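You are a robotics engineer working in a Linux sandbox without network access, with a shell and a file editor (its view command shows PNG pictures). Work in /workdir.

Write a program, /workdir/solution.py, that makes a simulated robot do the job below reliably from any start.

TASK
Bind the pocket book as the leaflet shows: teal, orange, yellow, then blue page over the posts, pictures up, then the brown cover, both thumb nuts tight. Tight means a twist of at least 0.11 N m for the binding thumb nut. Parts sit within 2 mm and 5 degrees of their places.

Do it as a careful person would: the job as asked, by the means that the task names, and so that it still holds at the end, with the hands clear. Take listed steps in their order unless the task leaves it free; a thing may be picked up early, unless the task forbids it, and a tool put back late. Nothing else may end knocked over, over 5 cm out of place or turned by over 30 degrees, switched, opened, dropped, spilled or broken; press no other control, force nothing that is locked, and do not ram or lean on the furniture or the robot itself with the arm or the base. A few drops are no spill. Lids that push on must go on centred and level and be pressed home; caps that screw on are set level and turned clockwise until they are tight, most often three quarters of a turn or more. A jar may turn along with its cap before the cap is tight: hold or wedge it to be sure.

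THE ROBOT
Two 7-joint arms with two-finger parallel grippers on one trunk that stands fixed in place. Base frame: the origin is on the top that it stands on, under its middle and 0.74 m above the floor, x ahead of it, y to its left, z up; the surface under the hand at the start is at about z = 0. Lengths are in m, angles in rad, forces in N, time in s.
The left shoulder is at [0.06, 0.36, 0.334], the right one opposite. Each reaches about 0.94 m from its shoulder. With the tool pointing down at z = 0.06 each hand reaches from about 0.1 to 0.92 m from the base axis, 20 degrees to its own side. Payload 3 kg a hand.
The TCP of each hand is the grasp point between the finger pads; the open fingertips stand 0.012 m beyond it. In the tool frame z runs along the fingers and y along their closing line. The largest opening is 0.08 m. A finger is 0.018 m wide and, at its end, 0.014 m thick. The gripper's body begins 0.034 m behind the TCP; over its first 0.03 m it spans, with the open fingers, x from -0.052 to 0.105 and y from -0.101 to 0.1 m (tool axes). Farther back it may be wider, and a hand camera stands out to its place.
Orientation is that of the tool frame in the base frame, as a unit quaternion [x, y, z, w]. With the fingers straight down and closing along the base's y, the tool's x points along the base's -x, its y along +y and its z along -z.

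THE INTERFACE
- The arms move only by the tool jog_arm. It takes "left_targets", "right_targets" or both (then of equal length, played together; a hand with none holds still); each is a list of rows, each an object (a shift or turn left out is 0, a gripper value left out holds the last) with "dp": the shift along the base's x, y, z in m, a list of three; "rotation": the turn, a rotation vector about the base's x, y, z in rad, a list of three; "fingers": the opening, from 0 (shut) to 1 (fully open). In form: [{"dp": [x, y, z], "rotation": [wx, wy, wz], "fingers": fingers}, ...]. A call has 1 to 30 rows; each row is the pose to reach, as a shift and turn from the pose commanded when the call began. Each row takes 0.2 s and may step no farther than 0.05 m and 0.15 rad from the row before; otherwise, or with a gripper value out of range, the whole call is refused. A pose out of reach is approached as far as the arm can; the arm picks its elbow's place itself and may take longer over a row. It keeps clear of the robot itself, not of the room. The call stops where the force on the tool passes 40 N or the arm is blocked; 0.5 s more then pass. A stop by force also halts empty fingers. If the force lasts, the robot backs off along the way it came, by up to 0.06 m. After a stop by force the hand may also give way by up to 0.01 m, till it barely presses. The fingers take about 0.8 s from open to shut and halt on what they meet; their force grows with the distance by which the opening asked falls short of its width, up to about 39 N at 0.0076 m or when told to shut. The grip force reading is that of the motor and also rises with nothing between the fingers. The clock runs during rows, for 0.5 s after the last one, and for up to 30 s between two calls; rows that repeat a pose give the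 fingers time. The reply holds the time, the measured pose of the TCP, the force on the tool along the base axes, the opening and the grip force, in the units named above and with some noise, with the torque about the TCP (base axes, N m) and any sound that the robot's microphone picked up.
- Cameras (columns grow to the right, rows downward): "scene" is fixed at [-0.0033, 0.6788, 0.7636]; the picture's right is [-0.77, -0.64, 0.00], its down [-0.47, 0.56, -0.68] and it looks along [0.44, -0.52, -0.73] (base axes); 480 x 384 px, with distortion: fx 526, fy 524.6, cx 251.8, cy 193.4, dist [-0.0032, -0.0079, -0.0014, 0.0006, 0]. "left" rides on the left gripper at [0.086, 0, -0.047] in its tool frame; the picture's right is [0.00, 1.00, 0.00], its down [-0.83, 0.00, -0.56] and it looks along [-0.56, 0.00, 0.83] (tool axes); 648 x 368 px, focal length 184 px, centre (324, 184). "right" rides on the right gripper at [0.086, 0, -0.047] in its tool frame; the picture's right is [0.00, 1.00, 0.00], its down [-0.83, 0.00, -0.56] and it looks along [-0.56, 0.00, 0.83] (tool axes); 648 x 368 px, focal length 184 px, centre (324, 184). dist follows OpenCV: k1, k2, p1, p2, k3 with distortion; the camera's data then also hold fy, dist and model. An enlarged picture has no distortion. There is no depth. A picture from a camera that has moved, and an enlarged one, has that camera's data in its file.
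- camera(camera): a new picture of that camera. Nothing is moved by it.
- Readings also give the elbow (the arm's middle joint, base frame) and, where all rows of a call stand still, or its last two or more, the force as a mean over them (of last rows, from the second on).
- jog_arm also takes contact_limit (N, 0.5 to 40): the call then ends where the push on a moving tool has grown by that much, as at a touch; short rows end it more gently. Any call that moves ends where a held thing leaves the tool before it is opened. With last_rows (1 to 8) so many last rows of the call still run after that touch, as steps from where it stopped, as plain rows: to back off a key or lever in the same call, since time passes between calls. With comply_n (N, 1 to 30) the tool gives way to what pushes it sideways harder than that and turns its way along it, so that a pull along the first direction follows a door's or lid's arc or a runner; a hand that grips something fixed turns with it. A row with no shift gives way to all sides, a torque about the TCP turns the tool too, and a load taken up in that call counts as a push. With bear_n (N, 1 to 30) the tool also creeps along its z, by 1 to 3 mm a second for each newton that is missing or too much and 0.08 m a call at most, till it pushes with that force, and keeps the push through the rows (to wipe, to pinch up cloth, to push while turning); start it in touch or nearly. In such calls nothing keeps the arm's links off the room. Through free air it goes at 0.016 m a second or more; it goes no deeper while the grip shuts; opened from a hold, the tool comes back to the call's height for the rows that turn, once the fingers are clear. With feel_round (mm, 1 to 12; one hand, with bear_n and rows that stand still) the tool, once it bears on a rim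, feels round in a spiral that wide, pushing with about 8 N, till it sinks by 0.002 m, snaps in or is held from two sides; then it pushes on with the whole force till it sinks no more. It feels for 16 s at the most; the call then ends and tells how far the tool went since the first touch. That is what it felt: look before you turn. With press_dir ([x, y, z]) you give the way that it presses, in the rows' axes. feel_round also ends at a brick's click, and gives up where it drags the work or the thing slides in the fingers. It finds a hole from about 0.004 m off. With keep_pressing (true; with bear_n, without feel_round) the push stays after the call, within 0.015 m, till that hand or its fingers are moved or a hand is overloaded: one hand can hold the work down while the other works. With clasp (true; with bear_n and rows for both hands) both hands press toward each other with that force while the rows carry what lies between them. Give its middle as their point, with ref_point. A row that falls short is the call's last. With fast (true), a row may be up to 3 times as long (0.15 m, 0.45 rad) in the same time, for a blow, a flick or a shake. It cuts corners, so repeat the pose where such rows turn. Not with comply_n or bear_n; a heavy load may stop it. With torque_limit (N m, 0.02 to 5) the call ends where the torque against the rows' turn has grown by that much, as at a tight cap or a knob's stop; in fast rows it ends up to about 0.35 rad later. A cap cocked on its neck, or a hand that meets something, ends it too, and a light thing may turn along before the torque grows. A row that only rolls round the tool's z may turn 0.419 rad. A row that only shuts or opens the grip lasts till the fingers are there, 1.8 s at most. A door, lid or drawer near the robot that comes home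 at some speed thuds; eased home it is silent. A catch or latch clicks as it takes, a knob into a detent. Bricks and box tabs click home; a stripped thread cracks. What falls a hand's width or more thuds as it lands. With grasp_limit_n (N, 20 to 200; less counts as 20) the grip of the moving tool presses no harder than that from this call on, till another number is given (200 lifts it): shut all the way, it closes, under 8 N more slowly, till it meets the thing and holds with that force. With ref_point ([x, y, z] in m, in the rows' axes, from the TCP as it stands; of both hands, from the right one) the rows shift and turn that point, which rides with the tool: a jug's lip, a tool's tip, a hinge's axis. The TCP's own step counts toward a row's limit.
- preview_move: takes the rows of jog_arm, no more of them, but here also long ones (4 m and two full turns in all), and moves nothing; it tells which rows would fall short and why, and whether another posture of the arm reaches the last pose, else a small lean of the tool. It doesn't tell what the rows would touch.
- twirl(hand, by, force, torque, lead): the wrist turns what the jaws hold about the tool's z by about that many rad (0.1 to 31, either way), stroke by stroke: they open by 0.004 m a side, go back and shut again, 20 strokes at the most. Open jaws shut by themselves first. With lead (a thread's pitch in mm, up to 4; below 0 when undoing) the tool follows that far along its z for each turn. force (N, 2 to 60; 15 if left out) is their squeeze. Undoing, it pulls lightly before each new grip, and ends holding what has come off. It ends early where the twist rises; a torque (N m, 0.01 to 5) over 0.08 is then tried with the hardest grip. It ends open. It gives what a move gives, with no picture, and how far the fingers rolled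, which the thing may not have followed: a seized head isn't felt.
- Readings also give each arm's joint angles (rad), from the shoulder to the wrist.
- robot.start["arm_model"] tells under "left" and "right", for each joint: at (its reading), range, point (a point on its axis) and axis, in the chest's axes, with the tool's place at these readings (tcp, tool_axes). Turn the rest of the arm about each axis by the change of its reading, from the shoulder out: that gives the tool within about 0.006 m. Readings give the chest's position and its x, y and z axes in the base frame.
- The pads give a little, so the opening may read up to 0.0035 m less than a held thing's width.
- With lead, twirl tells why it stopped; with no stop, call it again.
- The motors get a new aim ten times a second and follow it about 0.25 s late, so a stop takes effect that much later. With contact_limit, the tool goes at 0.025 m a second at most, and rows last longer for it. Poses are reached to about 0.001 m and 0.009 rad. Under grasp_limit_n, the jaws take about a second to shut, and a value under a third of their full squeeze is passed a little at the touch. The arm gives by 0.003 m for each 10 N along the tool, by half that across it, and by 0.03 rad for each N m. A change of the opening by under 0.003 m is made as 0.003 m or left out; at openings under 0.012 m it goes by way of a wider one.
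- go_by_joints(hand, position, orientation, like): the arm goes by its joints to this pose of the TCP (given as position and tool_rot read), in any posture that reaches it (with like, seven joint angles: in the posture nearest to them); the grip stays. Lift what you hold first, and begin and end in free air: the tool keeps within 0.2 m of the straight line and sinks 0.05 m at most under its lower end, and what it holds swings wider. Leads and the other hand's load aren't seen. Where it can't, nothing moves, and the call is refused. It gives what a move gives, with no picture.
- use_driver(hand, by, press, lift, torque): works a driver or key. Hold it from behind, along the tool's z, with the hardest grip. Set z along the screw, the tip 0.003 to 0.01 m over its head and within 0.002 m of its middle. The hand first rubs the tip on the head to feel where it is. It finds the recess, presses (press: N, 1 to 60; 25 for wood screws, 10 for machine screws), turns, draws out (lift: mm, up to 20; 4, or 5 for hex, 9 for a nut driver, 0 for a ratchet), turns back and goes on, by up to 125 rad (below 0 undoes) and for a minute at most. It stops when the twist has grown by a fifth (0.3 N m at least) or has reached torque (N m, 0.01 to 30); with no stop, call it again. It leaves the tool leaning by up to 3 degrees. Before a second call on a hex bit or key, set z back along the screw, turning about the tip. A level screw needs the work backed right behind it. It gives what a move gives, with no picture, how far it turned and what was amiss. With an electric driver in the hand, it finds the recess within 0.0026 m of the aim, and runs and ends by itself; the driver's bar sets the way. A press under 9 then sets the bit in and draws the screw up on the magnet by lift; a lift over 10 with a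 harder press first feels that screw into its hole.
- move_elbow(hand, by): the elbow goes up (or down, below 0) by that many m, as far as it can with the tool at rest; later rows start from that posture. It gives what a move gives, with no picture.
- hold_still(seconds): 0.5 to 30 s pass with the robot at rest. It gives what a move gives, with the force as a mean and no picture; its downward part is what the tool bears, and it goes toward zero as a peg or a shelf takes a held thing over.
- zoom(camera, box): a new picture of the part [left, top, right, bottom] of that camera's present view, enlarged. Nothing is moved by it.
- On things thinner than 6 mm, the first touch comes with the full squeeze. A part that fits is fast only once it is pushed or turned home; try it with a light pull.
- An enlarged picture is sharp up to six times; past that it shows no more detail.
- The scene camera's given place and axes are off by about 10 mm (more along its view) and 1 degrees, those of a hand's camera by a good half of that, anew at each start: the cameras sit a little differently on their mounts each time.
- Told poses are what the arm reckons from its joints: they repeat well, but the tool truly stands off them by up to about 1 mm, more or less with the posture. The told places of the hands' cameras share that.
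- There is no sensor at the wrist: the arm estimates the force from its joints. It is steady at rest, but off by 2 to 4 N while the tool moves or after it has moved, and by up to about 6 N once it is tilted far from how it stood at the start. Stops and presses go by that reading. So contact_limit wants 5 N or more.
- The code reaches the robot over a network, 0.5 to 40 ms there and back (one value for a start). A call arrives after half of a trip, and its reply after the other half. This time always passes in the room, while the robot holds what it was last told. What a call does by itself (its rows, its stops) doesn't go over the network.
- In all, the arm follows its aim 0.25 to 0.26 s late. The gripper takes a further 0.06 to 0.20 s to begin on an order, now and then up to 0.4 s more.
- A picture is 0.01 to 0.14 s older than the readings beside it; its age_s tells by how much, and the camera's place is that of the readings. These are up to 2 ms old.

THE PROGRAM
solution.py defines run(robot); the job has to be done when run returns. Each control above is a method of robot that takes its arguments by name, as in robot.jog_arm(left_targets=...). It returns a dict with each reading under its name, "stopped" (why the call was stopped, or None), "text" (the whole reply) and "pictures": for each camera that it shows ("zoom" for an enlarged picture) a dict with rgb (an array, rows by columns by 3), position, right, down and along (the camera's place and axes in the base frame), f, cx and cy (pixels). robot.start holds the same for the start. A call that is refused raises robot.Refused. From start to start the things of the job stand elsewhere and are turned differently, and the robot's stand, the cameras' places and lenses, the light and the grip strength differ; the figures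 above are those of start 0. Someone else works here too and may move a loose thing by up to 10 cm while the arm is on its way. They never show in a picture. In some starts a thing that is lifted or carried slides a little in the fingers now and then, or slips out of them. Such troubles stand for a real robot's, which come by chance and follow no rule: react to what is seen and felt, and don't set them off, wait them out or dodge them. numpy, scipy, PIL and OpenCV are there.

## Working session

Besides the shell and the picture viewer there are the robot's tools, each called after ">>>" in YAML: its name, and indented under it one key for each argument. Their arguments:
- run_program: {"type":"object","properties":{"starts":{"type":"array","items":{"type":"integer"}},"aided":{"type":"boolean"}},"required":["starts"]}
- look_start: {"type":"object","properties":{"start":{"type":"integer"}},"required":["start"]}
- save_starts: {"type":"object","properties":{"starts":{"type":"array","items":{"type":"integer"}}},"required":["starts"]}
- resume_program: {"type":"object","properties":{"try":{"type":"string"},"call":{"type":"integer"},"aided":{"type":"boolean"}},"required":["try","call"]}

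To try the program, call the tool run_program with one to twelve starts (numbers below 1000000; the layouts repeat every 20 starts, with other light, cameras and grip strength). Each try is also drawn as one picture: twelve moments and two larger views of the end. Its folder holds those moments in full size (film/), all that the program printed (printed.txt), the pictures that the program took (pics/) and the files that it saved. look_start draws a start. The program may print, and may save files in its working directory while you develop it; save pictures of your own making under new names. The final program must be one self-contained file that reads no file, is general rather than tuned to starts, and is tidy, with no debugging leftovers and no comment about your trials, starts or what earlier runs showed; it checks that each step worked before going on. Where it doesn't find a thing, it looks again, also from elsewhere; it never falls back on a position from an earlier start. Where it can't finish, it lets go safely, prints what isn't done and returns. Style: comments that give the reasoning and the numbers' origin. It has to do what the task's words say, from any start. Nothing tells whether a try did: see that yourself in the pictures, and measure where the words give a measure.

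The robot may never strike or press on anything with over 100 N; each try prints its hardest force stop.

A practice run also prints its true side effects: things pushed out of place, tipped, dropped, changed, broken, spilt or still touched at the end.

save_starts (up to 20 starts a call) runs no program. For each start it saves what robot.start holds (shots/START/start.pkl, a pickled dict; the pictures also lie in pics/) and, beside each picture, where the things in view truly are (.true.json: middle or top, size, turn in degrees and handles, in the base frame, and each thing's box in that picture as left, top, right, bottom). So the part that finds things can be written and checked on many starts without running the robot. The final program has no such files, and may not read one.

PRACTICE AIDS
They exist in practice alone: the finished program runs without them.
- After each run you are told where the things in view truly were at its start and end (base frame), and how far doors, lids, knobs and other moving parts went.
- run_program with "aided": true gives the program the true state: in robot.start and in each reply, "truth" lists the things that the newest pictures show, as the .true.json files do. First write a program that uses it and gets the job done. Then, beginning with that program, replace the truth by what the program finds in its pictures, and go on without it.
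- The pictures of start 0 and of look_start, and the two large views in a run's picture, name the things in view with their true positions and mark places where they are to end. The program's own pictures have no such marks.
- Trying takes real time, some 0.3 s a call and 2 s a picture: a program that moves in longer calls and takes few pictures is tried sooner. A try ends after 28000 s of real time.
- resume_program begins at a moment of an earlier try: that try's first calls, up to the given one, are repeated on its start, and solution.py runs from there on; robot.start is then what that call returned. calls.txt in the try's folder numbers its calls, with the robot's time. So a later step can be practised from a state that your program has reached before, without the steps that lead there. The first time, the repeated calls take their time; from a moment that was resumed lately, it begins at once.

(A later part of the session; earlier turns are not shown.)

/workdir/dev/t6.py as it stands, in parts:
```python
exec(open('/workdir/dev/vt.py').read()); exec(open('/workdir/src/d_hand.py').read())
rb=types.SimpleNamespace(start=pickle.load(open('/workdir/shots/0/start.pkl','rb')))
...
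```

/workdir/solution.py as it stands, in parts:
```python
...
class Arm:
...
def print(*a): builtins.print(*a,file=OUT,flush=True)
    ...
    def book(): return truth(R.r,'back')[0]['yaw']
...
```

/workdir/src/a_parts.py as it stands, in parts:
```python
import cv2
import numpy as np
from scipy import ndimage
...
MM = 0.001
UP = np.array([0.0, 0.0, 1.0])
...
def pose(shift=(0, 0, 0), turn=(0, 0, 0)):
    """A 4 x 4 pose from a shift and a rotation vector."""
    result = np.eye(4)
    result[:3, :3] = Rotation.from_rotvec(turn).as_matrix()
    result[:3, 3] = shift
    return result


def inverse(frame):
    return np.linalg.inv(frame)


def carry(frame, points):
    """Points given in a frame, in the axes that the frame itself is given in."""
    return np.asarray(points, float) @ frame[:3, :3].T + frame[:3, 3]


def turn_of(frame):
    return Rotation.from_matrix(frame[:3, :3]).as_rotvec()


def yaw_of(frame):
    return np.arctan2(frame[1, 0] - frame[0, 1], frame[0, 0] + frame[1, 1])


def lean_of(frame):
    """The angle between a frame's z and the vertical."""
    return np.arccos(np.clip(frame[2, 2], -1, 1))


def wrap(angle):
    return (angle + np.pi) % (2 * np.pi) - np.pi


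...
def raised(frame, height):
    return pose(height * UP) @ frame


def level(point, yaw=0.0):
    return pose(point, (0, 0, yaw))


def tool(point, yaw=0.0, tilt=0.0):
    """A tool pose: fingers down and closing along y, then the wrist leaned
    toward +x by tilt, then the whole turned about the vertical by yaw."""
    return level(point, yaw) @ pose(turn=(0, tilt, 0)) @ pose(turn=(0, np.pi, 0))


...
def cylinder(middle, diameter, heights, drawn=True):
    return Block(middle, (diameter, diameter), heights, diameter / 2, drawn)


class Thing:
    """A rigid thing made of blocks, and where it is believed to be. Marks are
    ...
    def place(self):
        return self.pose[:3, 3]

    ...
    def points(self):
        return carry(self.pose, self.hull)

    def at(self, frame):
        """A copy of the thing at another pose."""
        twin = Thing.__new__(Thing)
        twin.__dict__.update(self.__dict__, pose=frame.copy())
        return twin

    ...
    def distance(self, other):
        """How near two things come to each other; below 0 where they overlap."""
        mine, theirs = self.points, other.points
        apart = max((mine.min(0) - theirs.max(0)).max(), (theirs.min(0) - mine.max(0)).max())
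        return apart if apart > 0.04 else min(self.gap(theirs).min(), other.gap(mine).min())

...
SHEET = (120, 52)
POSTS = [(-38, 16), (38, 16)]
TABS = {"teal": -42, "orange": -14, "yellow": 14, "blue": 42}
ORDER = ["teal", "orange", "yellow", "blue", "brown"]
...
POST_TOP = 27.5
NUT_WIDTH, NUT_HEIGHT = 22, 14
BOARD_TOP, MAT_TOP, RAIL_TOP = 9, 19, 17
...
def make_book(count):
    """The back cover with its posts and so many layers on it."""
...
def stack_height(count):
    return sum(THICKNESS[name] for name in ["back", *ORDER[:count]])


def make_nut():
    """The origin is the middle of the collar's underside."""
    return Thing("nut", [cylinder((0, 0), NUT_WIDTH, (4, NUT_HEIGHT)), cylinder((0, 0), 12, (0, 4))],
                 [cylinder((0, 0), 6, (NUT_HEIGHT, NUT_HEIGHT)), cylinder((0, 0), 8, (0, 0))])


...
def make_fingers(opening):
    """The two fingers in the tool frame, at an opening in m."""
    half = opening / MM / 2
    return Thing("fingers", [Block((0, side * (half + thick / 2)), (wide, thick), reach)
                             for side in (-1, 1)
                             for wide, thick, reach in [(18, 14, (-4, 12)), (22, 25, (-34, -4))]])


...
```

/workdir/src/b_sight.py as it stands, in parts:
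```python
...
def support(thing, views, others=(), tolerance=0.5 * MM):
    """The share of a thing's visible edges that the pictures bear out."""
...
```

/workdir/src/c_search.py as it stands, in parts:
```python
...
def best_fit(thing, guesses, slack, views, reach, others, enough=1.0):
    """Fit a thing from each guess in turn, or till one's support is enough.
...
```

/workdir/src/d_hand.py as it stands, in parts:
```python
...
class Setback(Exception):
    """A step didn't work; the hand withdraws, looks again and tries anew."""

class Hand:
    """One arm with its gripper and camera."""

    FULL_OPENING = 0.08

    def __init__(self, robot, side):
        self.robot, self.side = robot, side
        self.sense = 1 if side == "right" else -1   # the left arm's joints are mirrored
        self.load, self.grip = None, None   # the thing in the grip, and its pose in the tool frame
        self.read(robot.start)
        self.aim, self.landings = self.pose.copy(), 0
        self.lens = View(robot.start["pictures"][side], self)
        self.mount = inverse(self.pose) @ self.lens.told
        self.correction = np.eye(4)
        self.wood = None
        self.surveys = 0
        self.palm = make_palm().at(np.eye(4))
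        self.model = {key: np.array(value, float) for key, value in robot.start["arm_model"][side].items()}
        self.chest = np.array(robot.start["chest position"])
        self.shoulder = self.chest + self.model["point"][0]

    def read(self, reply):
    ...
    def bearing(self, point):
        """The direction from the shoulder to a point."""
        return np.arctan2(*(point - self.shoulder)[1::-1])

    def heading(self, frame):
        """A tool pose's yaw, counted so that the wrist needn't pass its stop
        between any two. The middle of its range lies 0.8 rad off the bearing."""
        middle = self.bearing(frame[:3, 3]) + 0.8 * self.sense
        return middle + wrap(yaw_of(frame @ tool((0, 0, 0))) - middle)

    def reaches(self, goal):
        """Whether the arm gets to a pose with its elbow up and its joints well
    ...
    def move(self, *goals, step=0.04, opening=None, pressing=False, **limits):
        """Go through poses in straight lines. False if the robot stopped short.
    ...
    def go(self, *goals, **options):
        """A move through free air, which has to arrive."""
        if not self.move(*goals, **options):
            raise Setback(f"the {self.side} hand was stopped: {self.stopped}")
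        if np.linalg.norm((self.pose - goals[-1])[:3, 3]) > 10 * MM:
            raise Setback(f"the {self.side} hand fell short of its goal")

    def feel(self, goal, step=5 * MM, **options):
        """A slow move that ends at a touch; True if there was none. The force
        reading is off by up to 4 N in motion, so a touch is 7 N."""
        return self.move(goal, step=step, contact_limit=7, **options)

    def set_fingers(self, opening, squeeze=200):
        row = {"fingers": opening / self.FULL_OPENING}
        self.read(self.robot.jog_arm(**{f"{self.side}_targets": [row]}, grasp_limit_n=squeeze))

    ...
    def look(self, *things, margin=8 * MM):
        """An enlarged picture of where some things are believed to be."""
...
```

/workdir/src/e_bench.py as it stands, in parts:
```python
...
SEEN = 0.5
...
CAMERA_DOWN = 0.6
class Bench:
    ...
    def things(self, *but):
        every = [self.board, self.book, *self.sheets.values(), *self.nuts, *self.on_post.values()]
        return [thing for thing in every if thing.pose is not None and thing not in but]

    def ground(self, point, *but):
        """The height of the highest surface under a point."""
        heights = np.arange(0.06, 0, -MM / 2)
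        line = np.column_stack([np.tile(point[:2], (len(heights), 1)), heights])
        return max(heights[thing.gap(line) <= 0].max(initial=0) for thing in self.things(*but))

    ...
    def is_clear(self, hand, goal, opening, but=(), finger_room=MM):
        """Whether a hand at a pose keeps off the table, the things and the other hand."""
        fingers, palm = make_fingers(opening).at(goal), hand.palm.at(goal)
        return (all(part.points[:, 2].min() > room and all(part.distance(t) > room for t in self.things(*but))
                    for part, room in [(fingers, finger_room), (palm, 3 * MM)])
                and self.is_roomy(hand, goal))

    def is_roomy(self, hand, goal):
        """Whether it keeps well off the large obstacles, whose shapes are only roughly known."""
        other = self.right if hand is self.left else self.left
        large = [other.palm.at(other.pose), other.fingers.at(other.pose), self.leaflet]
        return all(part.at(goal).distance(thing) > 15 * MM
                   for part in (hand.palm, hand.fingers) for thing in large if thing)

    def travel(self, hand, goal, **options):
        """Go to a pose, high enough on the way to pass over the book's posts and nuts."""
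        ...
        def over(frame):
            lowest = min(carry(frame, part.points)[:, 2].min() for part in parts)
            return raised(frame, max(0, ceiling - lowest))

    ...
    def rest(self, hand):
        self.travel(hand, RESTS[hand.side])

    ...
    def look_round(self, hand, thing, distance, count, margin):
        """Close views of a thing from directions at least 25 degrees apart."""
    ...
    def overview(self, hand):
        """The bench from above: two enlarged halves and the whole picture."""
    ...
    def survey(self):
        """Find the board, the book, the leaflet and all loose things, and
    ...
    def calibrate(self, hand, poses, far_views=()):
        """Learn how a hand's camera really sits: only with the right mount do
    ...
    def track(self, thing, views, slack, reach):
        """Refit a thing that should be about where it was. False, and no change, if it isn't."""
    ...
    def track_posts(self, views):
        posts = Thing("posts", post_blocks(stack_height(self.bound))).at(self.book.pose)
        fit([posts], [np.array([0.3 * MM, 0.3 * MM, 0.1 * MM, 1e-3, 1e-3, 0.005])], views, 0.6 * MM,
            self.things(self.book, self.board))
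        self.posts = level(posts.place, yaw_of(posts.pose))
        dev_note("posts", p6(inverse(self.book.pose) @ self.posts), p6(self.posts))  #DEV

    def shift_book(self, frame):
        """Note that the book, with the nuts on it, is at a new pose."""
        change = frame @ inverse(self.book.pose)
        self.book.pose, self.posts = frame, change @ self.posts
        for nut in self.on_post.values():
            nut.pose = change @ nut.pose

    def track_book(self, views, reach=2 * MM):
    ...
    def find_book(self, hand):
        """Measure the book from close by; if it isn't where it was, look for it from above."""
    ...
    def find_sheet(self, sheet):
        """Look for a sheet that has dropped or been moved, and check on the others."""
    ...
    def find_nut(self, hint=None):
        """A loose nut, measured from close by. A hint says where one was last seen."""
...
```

```bash
cd /workdir; cat > src/f_job.py <<'E'


# ---------------------------------------------------------------- the job

Grip = namedtuple("Grip", "pose width opening")   # the pose is the tool's, in the thing's frame
HOVER = 40 * MM          # the last look before a grasp is taken from this far above it
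FINGERTIP = (9, 12)      # mm from the TCP to a fingertip's corner, across and along the tool

PITCH = 0.8 * MM / (2 * np.pi)   # the thread's travel per rad: an M5 post
STIFFNESS = 2.1 / MM             # N per m by which the arm gives along a vertical tool
# The wrist's headings, from the bearing of the post, between which a stroke
# runs clockwise; both are 0.5 rad short of the joint's stops.
STROKE = (2.85, -1.45)
NUT_OPENING = 34 * MM


class Binder(Bench):
    """The left hand threads the sheets; the right hand fits the nuts."""

    def __init__(self, robot):
        super().__init__(robot)
        self.home = None      # where the book lay at first
        self.tight = set()

    # ------------------------------------------------------------ taking and putting down

    def can_take(self, hand, thing, grip):
        goal = thing.pose @ grip.pose
        return (self.is_clear(hand, goal, grip.opening) and self.is_clear(hand, goal, grip.width, [thing])
                and hand.reaches(goal) and hand.reaches(raised(goal, HOVER))
                and all(self.is_clear(hand, raised(goal, up * MM), grip.opening) for up in (6, 15, 28)))

    def pick(self, hand, thing, grips, slack, squeeze):
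        """Take a thing with the first grip there is room for. It is looked at from
        above and again between the open fingers, since it may be moved at any time."""
        for _ in range(3):
            grip = next((grip for grip in grips(thing) if self.can_take(hand, thing, grip)), None)
            if grip is None:
                raise Cramped(f"there is no room for the fingers at the {thing.name}")
            above = raised(thing.pose @ grip.pose, HOVER)
            self.travel(hand, above, opening=grip.opening)
            if not self.track(thing, [hand.look(thing, margin=15 * MM)], slack, 5 * MM):
                raise Setback(f"the {thing.name} isn't where it was")
            goal = thing.pose @ grip.pose
            if np.linalg.norm((goal - above)[:2, 3]) < 4 * MM and self.can_take(hand, thing, grip):
                break
        else:
            raise Setback(f"the {thing.name} can't be pinned down")
        dev_note("grip", p6(grip.pose), round(grip.opening, 4), "at", p6(goal))  #DEV
        # A grip that only just gets over a sheet's edge is taken on down to what it lies on.
        depth = carry(grip.pose, make_fingers(grip.width).hull)[:, 2].min()
        deeper = 3 * MM if thing.name != "nut" and depth > 0 else 0
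        hand.feel(raised(goal, 15 * MM), step=0.02)
        if hand.stopped or not hand.feel(raised(goal, -deeper), step=(2 if deeper else 5) * MM):
            if hand.pose[2, 3] > goal[2, 3] + (1 if deeper else 2.5) * MM:
                raise Setback(f"a finger met something beside the {thing.name}")
            hand.move(raised(hand.aim, 0.4 * MM), pressing=True)
        before = thing.place.copy()
        if not self.track(thing, [hand.look(thing)], slack, 2 * MM) or np.linalg.norm(thing.place - before) > 3 * MM:
            raise Setback(f"the {thing.name} has moved")
        hand.set_fingers(0, squeeze)
        # The pads give, so the opening reads up to 3.5 mm short.
        if not -3.5 * MM < hand.opening - grip.width < 1.5 * MM:
            raise Setback(f"the {thing.name} isn't gripped: the opening reads {hand.opening:.4f} m")
        held = inverse(hand.pose) @ thing.pose
        held[1, 3] = inverse(grip.pose)[1, 3]   # shutting has centred it
        hand.load, hand.grip, hand.source = thing, held, thing.pose
        return grip

    def measure_load(self, hand, slack):
        """See how the thing lies in the fingers, since it may slide there."""
        thing = hand.load
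        view = hand.look(thing, margin=12 * MM)
        if not self.track(thing, [view], slack, 3 * MM):
            guesses = [hand.pose @ pose((x * MM, 0, z * MM), (0, pitch, 0)) @ hand.grip
                       for x in (0, -7, 7) for z in (0, 6) for pitch in (0, -0.25, 0.25)]
            if best_fit(thing, guesses, slack * 3, [view], 4 * MM, [], enough=0.75) < SEEN:
                thing.pose = hand.pose @ hand.grip
                raise Setback(f"the {thing.name} can't be made out in the fingers")
        hand.grip = inverse(hand.pose) @ thing.pose

    def release(self, hand):
        """Open the fingers a little and rise clear."""
        hand.load = None
        hand.set_fingers(min(hand.opening + 12 * MM, hand.FULL_OPENING))
        hand.go(raised(hand.aim, HOVER))

    def put_down(self, hand, goal):
        self.travel(hand, raised(goal, 12 * MM), step=0.03)
        hand.feel(goal, step=3 * MM)
        self.release(hand)

    def withdraw(self, hand):
        """After a setback: put down what is still held, and get the hand clear."""
        holding = hand.load and hand.opening > 10 * MM
        try:
            if holding and hand.load.name == "nut":
                self.stand_nut(hand.load)
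            elif holding:
                self.put_down(hand, raised(hand.source @ inverse(hand.grip), MM))
        except Setback:
            if hand.load and hand.opening > 10 * MM:
                hand.feel(raised(hand.aim, 20 * MM - hand.aim[2, 3]))
        hand.load = None
        if hand.aim[2, 3] < 0.1:
            hand.set_fingers(min(hand.opening + 8 * MM, hand.FULL_OPENING))
            hand.move(raised(hand.aim, HOVER), step=0.02)

    def persist(self, hand, step, tries):
        """Do a step, and after a setback again, telling it that it has to look anew."""
        for attempt in range(tries):
            try:
                return step(attempt > 0)
            except (Setback, hand.robot.Refused) as setback:
                print(f"Setback: {setback}")
                dev_note("SETBACK", setback)  #DEV
                self.withdraw(hand)
        raise Setback(f"{tries} tries failed")

    # ------------------------------------------------------------ pages and cover

    def seat(self, height=0.0):
        """The next layer's pose on the book, or so much above it."""
        return raised(self.posts, stack_height(self.bound) * MM + height)

    def release_height(self, held):
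        """How far above its seat a sheet is let go: the fingertips, which reach
        below it, stay just over the layer beneath."""
        return max(1.5 * MM, 1.2 * MM - carry(inverse(held), make_fingers(0).hull)[:, 2].min())

    def sheet_grips(self, sheet):
        """Grips on a sheet's long edges that also serve at the book, the best first."""
        options = []
        for (depth, cost), tilt, along, yaw in product([(3, 0), (1, 2), (-1.3, 4)], (0, 0.2, 0.45, 0.6, 0.75),
                                                       range(-49, 50, 7), (0, np.pi)):
            # The pad is 18 mm wide: it goes wholly on the tab or wholly off it.
            from_tab = abs(along - TABS.get(sheet.name, 1000))
            if 3 < from_tab < 22:
                continue
            tab = 8 * (from_tab <= 3)
            height = FINGERTIP[0] * np.sin(tilt) + FINGERTIP[1] * np.cos(tilt) - depth
            relative = tool(np.array([along, -tab / 2, height]) * MM, yaw, tilt)
            # A leaned hand looks straight down at the sheet, but holds a shallow grip by a corner only.
            cost += abs(along) / 20 + 3 * abs(tilt - (CAMERA_DOWN if depth == 3 else 0)) + tab / 40 + yaw / 10
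            options += [(cost + (9 - room) / 5, Grip(relative, (SHEET[1] + tab) * MM, (SHEET[1] + tab + 2 * room) * MM))
                        for room in (7, 4, 2.5)]
        for _, grip in sorted(options, key=lambda option: option[0]):
            if self.is_clear(self.left, sheet.pose @ grip.pose, grip.opening):
                goal = self.seat(self.release_height(inverse(grip.pose))) @ grip.pose
                if (self.left.reaches(goal) and self.left.reaches(raised(goal, HOVER))
                        and self.is_clear(self.left, goal, grip.width + 4 * MM, [sheet], 0.5 * MM)):
                    yield grip

    def holes(self, sheet):
        """How far a sheet's holes are from their seats: the larger miss sideways, and both heights."""
        holes = np.pad(POSTS, ((0, 0), (0, 1))) * MM
        miss = carry(inverse(self.seat()) @ sheet.pose, holes) - holes
        return np.linalg.norm(miss[:, :2], axis=1).max(), miss[:, 2]

    def thread(self, sheet):
        """Carry the held sheet to the book and let it go low down on the posts."""
        hand = self.left
        # Pinched by its long edges, a sheet can slide and pitch, but not turn otherwise.
        slack = np.array([3 * MM, MM, 2 * MM, 0.02, 0.1, 0.02])
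        tips = (POST_TOP - stack_height(self.bound)) * MM
        side = np.sign((inverse(self.posts) @ sheet.pose)[1, 3])
        # From above the book the sheet hides it, so the book is checked on from beside it.
        self.travel(hand, self.seat(tips + 11 * MM) @ pose((0, side * 0.068, 0)) @ inverse(hand.grip), step=0.03)
        before = self.book.pose
        if not self.track_book([hand.look(self.book)]) or np.linalg.norm(self.book.place - before[:3, 3]) > 2.5 * MM:
            raise Setback("the book has moved")
        self.shift_book(before)
        self.travel(hand, self.seat(tips + 11 * MM) @ inverse(hand.grip), step=0.03)
        for _ in range(3):
            self.measure_load(hand, slack)
            low = self.seat(self.release_height(hand.grip)) @ inverse(hand.grip)
            if not (hand.reaches(low) and self.is_clear(hand, low, hand.opening + 4 * MM, [sheet], 0.5 * MM)):
                raise Setback(f"the {sheet.name} sheet has slid too far in the fingers")
            hand.go(self.seat(tips + 3 * MM) @ inverse(hand.grip))
            hand.feel(low, step=3 * MM)
            self.measure_load(hand, slack)
            miss, heights = self.holes(sheet)
            dev_note("threading", round(miss * 1000, 2), heights * 1000, "tips", tips, hand.stopped)  #DEV
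            if miss < 2.5 * MM and heights.max() < min(tips - 2.5 * MM, self.release_height(hand.grip) + 3 * MM):
                return self.release(hand)
            hand.go(raised(hand.aim, tips + 11 * MM - heights.min()), step=0.01)
        raise Setback(f"the {sheet.name} sheet doesn't go over the posts")

    def is_seated(self, sheet):
        miss, heights = self.holes(sheet)
        dev_note("seated?", round(miss * 1000, 2), heights * 1000, round(lean_of(sheet.pose), 3))  #DEV
        return miss < 2 * MM and np.abs(heights).max() < 1.5 * MM and lean_of(sheet.pose) < 0.04

    def bind(self, name, anew):
        """Put the next page or the cover on the posts."""
        hand, sheet = self.left, self.sheets[name]
        if anew or sheet.pose is None:
            self.find_sheet(sheet)
            if not self.is_seated(sheet):
                self.find_book(hand)
        if not self.is_seated(sheet):
            if lean_of(sheet.pose) > np.pi / 2:
                raise Setback(f"the {name} sheet lies face down")
            self.pick(hand, sheet, self.sheet_grips, FLAT, 25)
            self.thread(sheet)
            sheet.pose = self.seat()
        views = [hand.look(sheet, self.book)]
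        if not (self.track(sheet, views, FLAT * (1, 1, 2, 4, 4, 1), 2.5 * MM) and self.is_seated(sheet)):
            raise Setback(f"the {name} sheet doesn't lie on the book")
        del self.sheets[name]
        self.bound += 1
        self.book = make_book(self.bound).at(self.posts)
        self.track_book(views, MM)
        self.track_posts(views)

    # ------------------------------------------------------------ getting a nut onto its post

    def post_foot(self, post):
        """The point of a post that is level with the cover's top."""
        return carry(self.posts, np.array([*POSTS[post], stack_height(self.bound)]) * MM)

    def nut_grips(self, nut):
        """Grips across a nut's rim, the best first. Only one along its axis can
        screw it on; with any other it is first stood upright somewhere."""
        axis = nut.pose[:3, 2] if lean_of(nut.pose) > 0.06 else UP
        nut.pose = level(nut.place, np.arctan2(axis[1], axis[0])) @ pose(turn=(0, np.arccos(axis[2]), 0))
        options = []
        for spin, pitch, depth in product(np.radians(np.arange(0, 360, 15)), np.arange(-15, 16) / 5, (3, 1)):
            # The fingertips pass the middle of the rim, 9 mm up the nut, by depth.
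            relative = tool((0, 0, 9 * MM), spin, pitch) @ pose((0, 0, (depth - FINGERTIP[1]) * MM))
            goal = nut.pose @ relative
            lean, roll = np.pi - lean_of(goal), abs(goal[2, 1])
            if lean < 0.9 and roll < 0.35:
                cost = (10 * abs(pitch - np.clip(pitch, *TILTS)) + 4 * (pitch != 0) + lean + 2 * roll + (3 - depth) / 2
                        + abs(self.right.heading(goal) - self.right.heading(self.right.aim)) / 5)
                options += [(cost + (9 - room) / 5, Grip(relative, NUT_WIDTH * MM, (NUT_WIDTH + 2 * room) * MM))
                            for room in (8, 4)]
        return [grip for _, grip in sorted(options, key=lambda option: option[0])]

    def stand_nut(self, nut):
        """Set the held nut down as nearly upright as the hand can, on the nearest
        open, level place where upright fingers can take it again."""
        hand = self.right
        tilt = np.clip(np.arctan2(hand.grip[0, 2], -hand.grip[2, 2]), *TILTS)
        room = Thing("room", [cylinder((0, 0), 70, (1, 40))])
        spots = [nut.place + (x, y, 0) for x in np.arange(-10, 11) * 0.02 for y in np.arange(-10, 11) * 0.02]
        for spot in sorted(spots, key=lambda spot: np.linalg.norm(spot - nut.place)):
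            room.pose = level((*spot[:2], self.ground(spot, nut)))
            if not (all(abs(self.ground(point, nut) - room.place[2]) < MM for point in room.points[:40:5])
                    and room.place[2] < (BOARD_TOP + 2) * MM
                    and all(room.distance(thing) > 0 for thing in self.things(nut))):
                continue
            regrip = tool(room.place + 18 * MM * UP, hand.bearing(spot))
            if not (all(hand.reaches(raised(regrip, up)) for up in (-0.03, 0.08))
                    and self.is_roomy(hand, pose((0.03, 0, 0)) @ regrip)):
                continue
            for yaw in sorted(hand.bearing(spot) + np.arange(-3, 7) / 2, key=lambda y: abs(y - hand.heading(hand.aim))):
                goal = tool((0, 0, 0), yaw, tilt)
                lowest = min(part.points[:, 2].min() for part in (nut.at(goal @ hand.grip), hand.fingers.at(goal)))
                goal = pose(room.place - (*(goal @ hand.grip)[:2, 3], lowest - 1.2 * MM)) @ goal
                if (hand.reaches(goal) and hand.reaches(raised(goal, 0.06))
                        and self.is_clear(hand, goal, NUT_OPENING, [nut])):
                    dev_note("stand", p6(goal @ hand.grip), round(tilt, 2))  #DEV
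                    return self.put_down(hand, goal)
        raise Setback("there is no place to stand the nut")

    def offer_nut(self, nut, post):
        """Put the held nut on a post. False if it doesn't sit true in the fingers."""
        hand = self.right
        slack = np.array([0.7 * MM, 0.7 * MM, 0.7 * MM, 0.05, 0.05, 0.01])
        tip = (POST_TOP - stack_height(self.bound)) * MM

        def over_post(height):
            upright = tool((0, 0, 0), hand.bearing(self.post_foot(post)) + STROKE[0])
            return pose(self.post_foot(post) + height * UP - (upright @ hand.grip)[:3, 3]) @ upright

        self.travel(hand, over_post(tip + 14 * MM), step=0.03)
        for _ in range(3):
            self.measure_load(hand, slack)
            dev_note("held nut", p6(hand.grip), round(lean_of(nut.pose), 3))  #DEV
            if lean_of(nut.pose) > 0.07 or np.linalg.norm(hand.grip[:2, 3]) > 4 * MM or hand.grip[2, 3] > 22 * MM:
                return False
            views = [hand.look(self.book)]
            if not self.track_book(views, 3 * MM):
                raise Setback("the book has moved")
            self.track_posts(views)
            hand.go(over_post(tip + 2 * MM))
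            # The nut slides about 3 mm down the post before the thread stops it.
            hand.feel(over_post(tip - 6 * MM), step=1.5 * MM, pressing=True)
            depth = tip - (nut.place - self.post_foot(post))[2]
            dev_note("offered", round(depth * 1000, 2), hand.stopped)  #DEV
            if hand.opening < 10 * MM:
                raise Setback("the nut has slipped out of the fingers")
            if 1.6 * MM < depth < 5 * MM:
                hand.load, hand.aim = None, hand.aim if hand.stopped else over_post(tip - depth)
                self.nuts.remove(nut)
                self.on_post[post] = nut
                return True
            hand.go(raised(hand.aim, 14 * MM + depth), step=0.01)
        return False

    # ------------------------------------------------------------ screwing it tight

    def take_nut_anew(self, post, heading, views=()):
        """Let go of a nut on its post, turn the hand back, measure the nut and take
        it again. Gives how far it still stands off the cover."""
        hand, nut = self.right, self.on_post[post]

        def around():
            # The fingertips go 8 mm down the rim, which leaves them room over the cover's gears.
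            return tool(nut.place + (NUT_HEIGHT + 4.3) * MM * UP, heading)

        if hand.opening < NUT_OPENING - 4 * MM:
            hand.set_fingers(NUT_OPENING)
        if np.linalg.norm((around() - hand.aim)[:3, 3]) > 8 * MM:
            self.travel(hand, raised(around(), 12 * MM), opening=NUT_OPENING)
            if not hand.feel(around()):
                raise Setback("a finger met something beside the nut")
        else:
            hand.go(around())
        views = [hand.look(self.book, nut), *views]
        if not (self.track_book(views[:1], 3 * MM)
                and self.track(nut, views, np.array([0.5 * MM, 0.5 * MM, 2 * MM, 0.03, 0.03, 0.01]), 2 * MM)):
            raise Setback("the nut isn't to be seen on its post")
        if np.linalg.norm((around() - hand.pose)[:3, 3]) > MM:
            hand.go(around())
        hand.set_fingers(0)
        if not -3.5 * MM < hand.opening - NUT_WIDTH * MM < 1.5 * MM:
            raise Setback(f"the nut isn't gripped: the opening reads {hand.opening:.4f} m")
        return nut.place[2] - self.book.place[2] - stack_height(self.bound) * MM

    def twist(self, post, free, turn, press):
        """Turn the gripped nut clockwise from the pose free, pressing by aiming so
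        much deeper. Gives the new free pose, the picture taken after it and how
        far the book has turned along."""
        hand, nut = self.right, self.on_post[post]
        # Under a push the hand also gives way sideways, by a sixth as much, away from its shoulder.
        push = -press * (UP + level((0, 0, 0), hand.bearing(nut.place))[:3, 0] / 6)
        end = raised(free @ level((0, 0, 0), turn), -turn * PITCH)
        if not hand.move(pose(push) @ free, pose(push) @ end, pressing=True):
            raise Setback(f"the stroke was stopped: {hand.stopped}")
        view, before = hand.look(self.book, nut, margin=20 * MM), self.book.pose
        pivot, others = level(nut.place), self.things(self.book, self.board)
        self.shift_book(max((pivot @ level((0, 0, 0), -angle) @ inverse(pivot) @ before
                             for angle in np.arange(0, turn + 0.05, 0.04)),
                            key=lambda guess: support(self.book.at(guess), [view], others, MM)))
        if not self.track_book([view]):
            self.shift_book(before)
            raise Setback("the book can't be made out under the hand")
        return end, view, wrap(yaw_of(before) - yaw_of(self.book.pose))

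    def straighten_book(self):
        """With the nut gripped and no push on it, move the book back to its place."""
        hand = self.right
        eased = tool(hand.pose[:3, 3] + 0.3 * MM * UP, hand.heading(hand.aim))
        back = level((*self.home[:2, 3], 0), yaw_of(self.home)) @ inverse(level((*self.book.place[:2], 0), yaw_of(self.book.pose)))
        hand.move(eased, back @ eased, step=0.01, pressing=True)
        self.shift_book(back @ self.book.pose)

    def run_down(self, post, gripped):
        """Spin the nut down till it takes the book along. The book lies loose and is
        only held by the push on the nut, so the strokes get short as the gap closes."""
        hand, nut = self.right, self.on_post[post]
        first, last = hand.bearing(nut.place) + np.array(STROKE)
        views = []
        for _ in range(16):
            gap = nut.place[2] - self.post_foot(post)[2] if gripped else self.take_nut_anew(post, first, views)
            free, left, gripped = tool(hand.aim[:3, 3], first), first - last, False
            dev_note("gap", round(gap * 1000, 2))  #DEV
            while left > 0.2:
                # The gap is measured to about 0.3 mm.
                turn = min(left, max(0.4, (gap - 0.4 * MM) / PITCH))
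                free, view, spun = self.twist(post, free, turn, 2.5 * MM)
                dev_note("run", round(turn, 2), "spun", round(spun, 3), dev_rel(nut))  #DEV
                if spun > 0.08:
                    return self.straighten_book()
                nut.pose = raised(nut.pose, -turn * PITCH)
                gap, left, views = gap - turn * PITCH, left - turn, [view]
            hand.move(free, opening=NUT_OPENING, pressing=True)
        raise Setback("the nut doesn't run down")

    def tighten(self, post):
        """Ratchet the nut tight under a firm push. The pushed book sticks to its mat
        up to about 0.03 N m and 0.015 N m more for each newton. So where it turns
        along under 8 N or more, the nut has borne 0.15 N m: more than the 0.11 asked."""
        hand = self.right
        middle = hand.heading(hand.aim)
        middle = np.clip(middle, *(hand.bearing(self.post_foot(post)) + np.array([STROKE[1] + 0.7, STROKE[0] - 0.7])))
        proofs = 0
        for stroke in range(20):
            # The rim is faceted, so each grip is taken a little differently turned.
            gap = self.take_nut_anew(post, middle + 0.1 * (stroke % 3))
            _, _, spun = self.twist(post, tool(hand.aim[:3, 3], hand.heading(hand.aim)), 0.4, 6 * MM)
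            push = (hand.pose[2, 3] - hand.aim[2, 3]) * STIFFNESS
            dev_note("ratchet", stroke, "gap", round(gap * 1000, 2), "push", round(push, 1), "spun", round(spun, 3), dev_rel(self.on_post[post]))  #DEV
            self.straighten_book()
            proofs += spun > 0.07 and push > 8
            if proofs >= 3 and stroke >= 5:
                break
        else:
            raise Setback("the nut doesn't get tight")
        self.tight.add(post)
        for _ in range(3):
            self.track_book([hand.look(self.book)], 3 * MM)
            if np.linalg.norm(self.book.points - self.book.at(self.home).points, axis=1).max() < 1.2 * MM:
                break
            self.straighten_book()
        self.release(hand)

    def fasten(self, post, anew):
        """Fetch a nut, put it on a post and screw it tight."""
        hand, nut, gripped = self.right, None, False
        if anew:
            self.find_book(hand)
            self.check_post(post)
        for _ in range(6):
            if post in self.on_post:
                self.run_down(post, gripped)
                return self.tighten(post)
            nut = self.find_nut(nut)
            grip = self.pick(hand, nut, self.nut_grips, np.array([3 * MM, 3 * MM, MM, 0.03, 0.03, 0.01]), 200)
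            if grip.pose[2, 2] < -0.999 and self.offer_nut(nut, post):
                gripped = np.linalg.norm(hand.grip[:2, 3]) < 1.2 * MM
            else:
                hand.go(raised(hand.aim, 20 * MM))
                self.stand_nut(nut)
        raise Setback("the nut doesn't get onto its post")

    def check_post(self, post):
        """See whether there is a nut on a post; one may have been left or have dropped there."""
        self.on_post.pop(post, None)
        nut = make_nut().at(level(self.post_foot(post) + 2.5 * MM * UP))
        views = self.look_round(self.right, nut, 0.14, 2, 10 * MM)
        if (self.track(nut, views, np.array([MM, MM, 3 * MM, 0.1, 0.1, 0.01]), 3 * MM)
                and np.linalg.norm((nut.place - self.post_foot(post))[:2]) < 2 * MM):
            self.on_post[post] = nut

    def ready_right(self):
        """Calibrate the right camera by rolling the hand over the book, as the strokes will."""
        hand, before = self.right, self.book.pose
        self.overview(hand)
        point = self.book.place + (0, 0, 0.095)
        self.calibrate(hand, [tool(point, hand.bearing(point) + yaw) for yaw in np.linspace(*STROKE[::-1], 4)])
        # The two arms differ a little in what they measure, so the book's place is carried over.
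        strayed = np.linalg.norm((self.home - before)[:3, 3]) > 10 * MM
        self.home = self.book.pose @ inverse(before) @ (before if strayed else self.home)

    # ------------------------------------------------------------ all of it

    def work(self):
        # The hands start close over the leaflet's top.
        for hand in (self.left, self.right):
            hand.go(raised(hand.aim, 0.06))
        self.rest(self.right)
        self.persist(self.left, lambda anew: self.survey(), 3)
        self.home = self.book.pose
        dev_stage(self, "pages")  #DEV
        for name in ORDER[self.bound:]:
            self.persist(self.left, lambda anew: self.bind(name, anew), 7)
        self.rest(self.left)
        dev_stage(self, "nuts")  #DEV
        self.persist(self.right, lambda anew: self.ready_right(), 3)
        for post in range(len(POSTS)):
            self.persist(self.right, lambda anew: self.fasten(post, anew), 7)

    def leave(self):
        """Let go of all and take the hands away."""
        for hand in (self.right, self.left):
            try:
                self.withdraw(hand)
                self.rest(hand)
            except (Setback, hand.robot.Refused) as setback:
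                print(f"The {hand.side} hand couldn't be taken to its rest: {setback}")


def run(robot):
    binder = Binder(robot)
    try:
        binder.work()
        print("The book is bound, and both nuts are tight.")
    except (Setback, robot.Refused) as setback:
        print(f"Stopped: {setback}. Not on the posts: {', '.join(ORDER[binder.bound:]) or 'nothing'}. "
              f"Nuts not tight: {len(POSTS) - len(binder.tight)}.")
    binder.leave()
E
python3 - <<'E'
s=open('/workdir/src/a_parts.py').read()
s=s.replace("import cv2\n","from collections import namedtuple\nfrom itertools import product\n\nimport cv2\n",1)
open('/workdir/src/a_parts.py','w').write(s)
s=open('/workdir/src/d_hand.py').read()
s=s.replace('''class Hand:''','''class Cramped(Setback):
    """The fingers find no room at a thing."""


class Hand:''').replace("        self.read(robot.start)\n","        self.source = None                  # where that thing was taken from\n        self.read(robot.start)\n")
open('/workdir/src/d_hand.py','w').write(s)
s=open('/workdir/src/f_job.py').read()
s=s.replace("\nPITCH =","# Near the table the hand can lean from camera low to camera high by this much.\nTILTS = (-0.4, 0.8)\n\nPITCH =",1)
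open('/workdir/src/f_job.py','w').write(s)
E
cat > dev/hooks.py <<'E'


# ---------------------------------------------------------------- DEV hooks
import pickle as _pk, traceback as _tb, time as _time
np.set_printoptions(precision=2, suppress=True, linewidth=220)
_D = dict(out=None, truth=None, clock=0, calls=0, views=[], elbow={}, job=None)
class _Stop(Exception): pass
def p6(T): return np.r_[T[:3, 3] * 1000, np.degrees(turn_of(T))]
def _true(thing):
    if not _D['truth'] or thing.pose is None: return ''
    key = {'book': 'back', 'board': 'board'}.get(thing.name, thing.name)
    c = [t for t in _D['truth'] if key in t['name']]
    if not c: return ''
    mid = carry(thing.pose, {'nut': (0, 0, .007), 'book': (0, 0, .0137), 'board': (0, 0, .0095), 'brown': (0, 0, .002)}.get(thing.name, (0, -.004, .0015)))
    t = min(c, key=lambda t: np.linalg.norm(t['centre'] - mid))
    return ' err%s%s tilt %d/%d' % (np.round((mid - t['centre']) * 1000, 1), '' if key == 'nut' else ' yaw %.1f' % np.degrees(wrap(yaw_of(thing.pose) - np.radians(t['yaw'] + 90))), np.degrees(lean_of(thing.pose)) + .5, t['tilt'])
def dev_note(*a):
    a = ['%s@%s%s' % (x.name, None if x.pose is None else np.round(p6(x.pose), 1), _true(x)) if isinstance(x, Thing) else x for x in a]
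    print('%3d %5.1f' % (_D['calls'], _D['clock']), *a, file=_D['out'], flush=True)
def dev_rel(nut):
    T = _D['truth']
    if not T: return ''
    n = [t for t in T if 'nut' in t['name']]; b = [t for t in T if 'back' in t['name']]
    if not n or not b: return ''
    n = min(n, key=lambda t: np.linalg.norm((t['centre'] - nut.place)[:2]))
    return 'rel %d nz %.0f book %d' % ((n['yaw'] - b[0]['yaw']) % 360, n['centre'][2] * 1000, b[0]['yaw'] + 90)
def dev_view(hand, view, reply):
    j = _D['job']
    _D['views'].append(dict(call=_D['calls'], side=hand.side, told=view.told, f=view.f, centre=view.centre, tool=hand.pose, opening=hand.opening, correction=hand.correction, wood=hand.wood,
                            truth=reply.get('truth'), bound=j.bound, things=[(t.name, t.pose.copy()) for t in j.things()], leaflet=j.leaflet and j.leaflet.pose, posts=j.posts))
def dev_move(hand, goal):
    miss = (hand.pose - goal)[:3, 3] * 1000
    if hand.stopped or np.linalg.norm(miss) > 8: dev_note('   move', hand.side, 'at', p6(hand.pose), 'miss', miss, 'F', hand.force, str(hand.stopped)[:110])
def dev_stage(job, stage):
    dev_note('STAGE', stage, job.leaflet or '', 'cpu %.0f' % _time.process_time())
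    if stage in DEV_STOP: raise _Stop()
    if stage in DEV_HOOK: DEV_HOOK[stage](job)
class _Robot:
    def __init__(s, r):
        s._r, s.Refused, s.start = r, r.Refused, dict(r.start); _D['truth'] = r.start.get('truth')
        if 'left' not in (r.start.get('pictures') or {}):
            s.start['pictures'] = {h: r.camera(camera=h)['pictures'][h] for h in ('left', 'right')}
    def __getattr__(s, name):
        def call(**kw):
            try: r = getattr(s._r, name)(**kw)
            except s.Refused as e: dev_note('REFUSED', name, e); raise
            _D['calls'] += 1; _D['clock'] = r.get('clock', _D['clock'])
            if r.get('truth'): _D['truth'] = r['truth']
            for h in ('left', 'right'):
                if h + '_elbow' in r:
                    e = np.array(r[h + '_elbow']); m = _D['elbow'].setdefault(h, [e.copy(), e.copy()]); np.minimum(m[0], e, m[0]); np.maximum(m[1], e, m[1])
            return r
        return call
_run, _init = run, Binder.__init__
def _init2(s, robot): _init(s, robot); _D['job'] = s
Binder.__init__ = _init2
DEV_STOP, DEV_HOOK = (), {}
def run(robot):
    _D['out'] = open('dbg.txt', 'w')
    try: _run(_Robot(robot))
    except _Stop: pass
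    except Exception: dev_note('CRASH', _tb.format_exc()); print('CRASH')
    dev_note('END elbows', _D['elbow'], 'cpu %.0f' % _time.process_time())
    _pk.dump(_D['views'], open('views.pkl', 'wb'))
E
cat > dev/build.py <<'E'
"""build.py final | dev [extra.py ...] ['python line']"""
import sys,glob,os
src=''.join(open(f).read() for f in sorted(glob.glob('/workdir/src/*.py')))
if sys.argv[1]=='final': src=''.join(l for l in src.splitlines(True) if '#DEV' not in l)
else:
    src+=open('/workdir/dev/hooks.py').read()
    for a in sys.argv[2:]: src+='\n'+(open(a).read() if os.path.exists(a) else a)+'\n'
compile(src,'solution.py','exec'); open('/workdir/solution.py','w').write(src); print(len(src.splitlines()),'lines')
E
python3 dev/build.py dev "DEV_STOP=('nuts',)"; python3 -m pyflakes solution.py 2>/dev/null | head
```

```text
1574 lines
```

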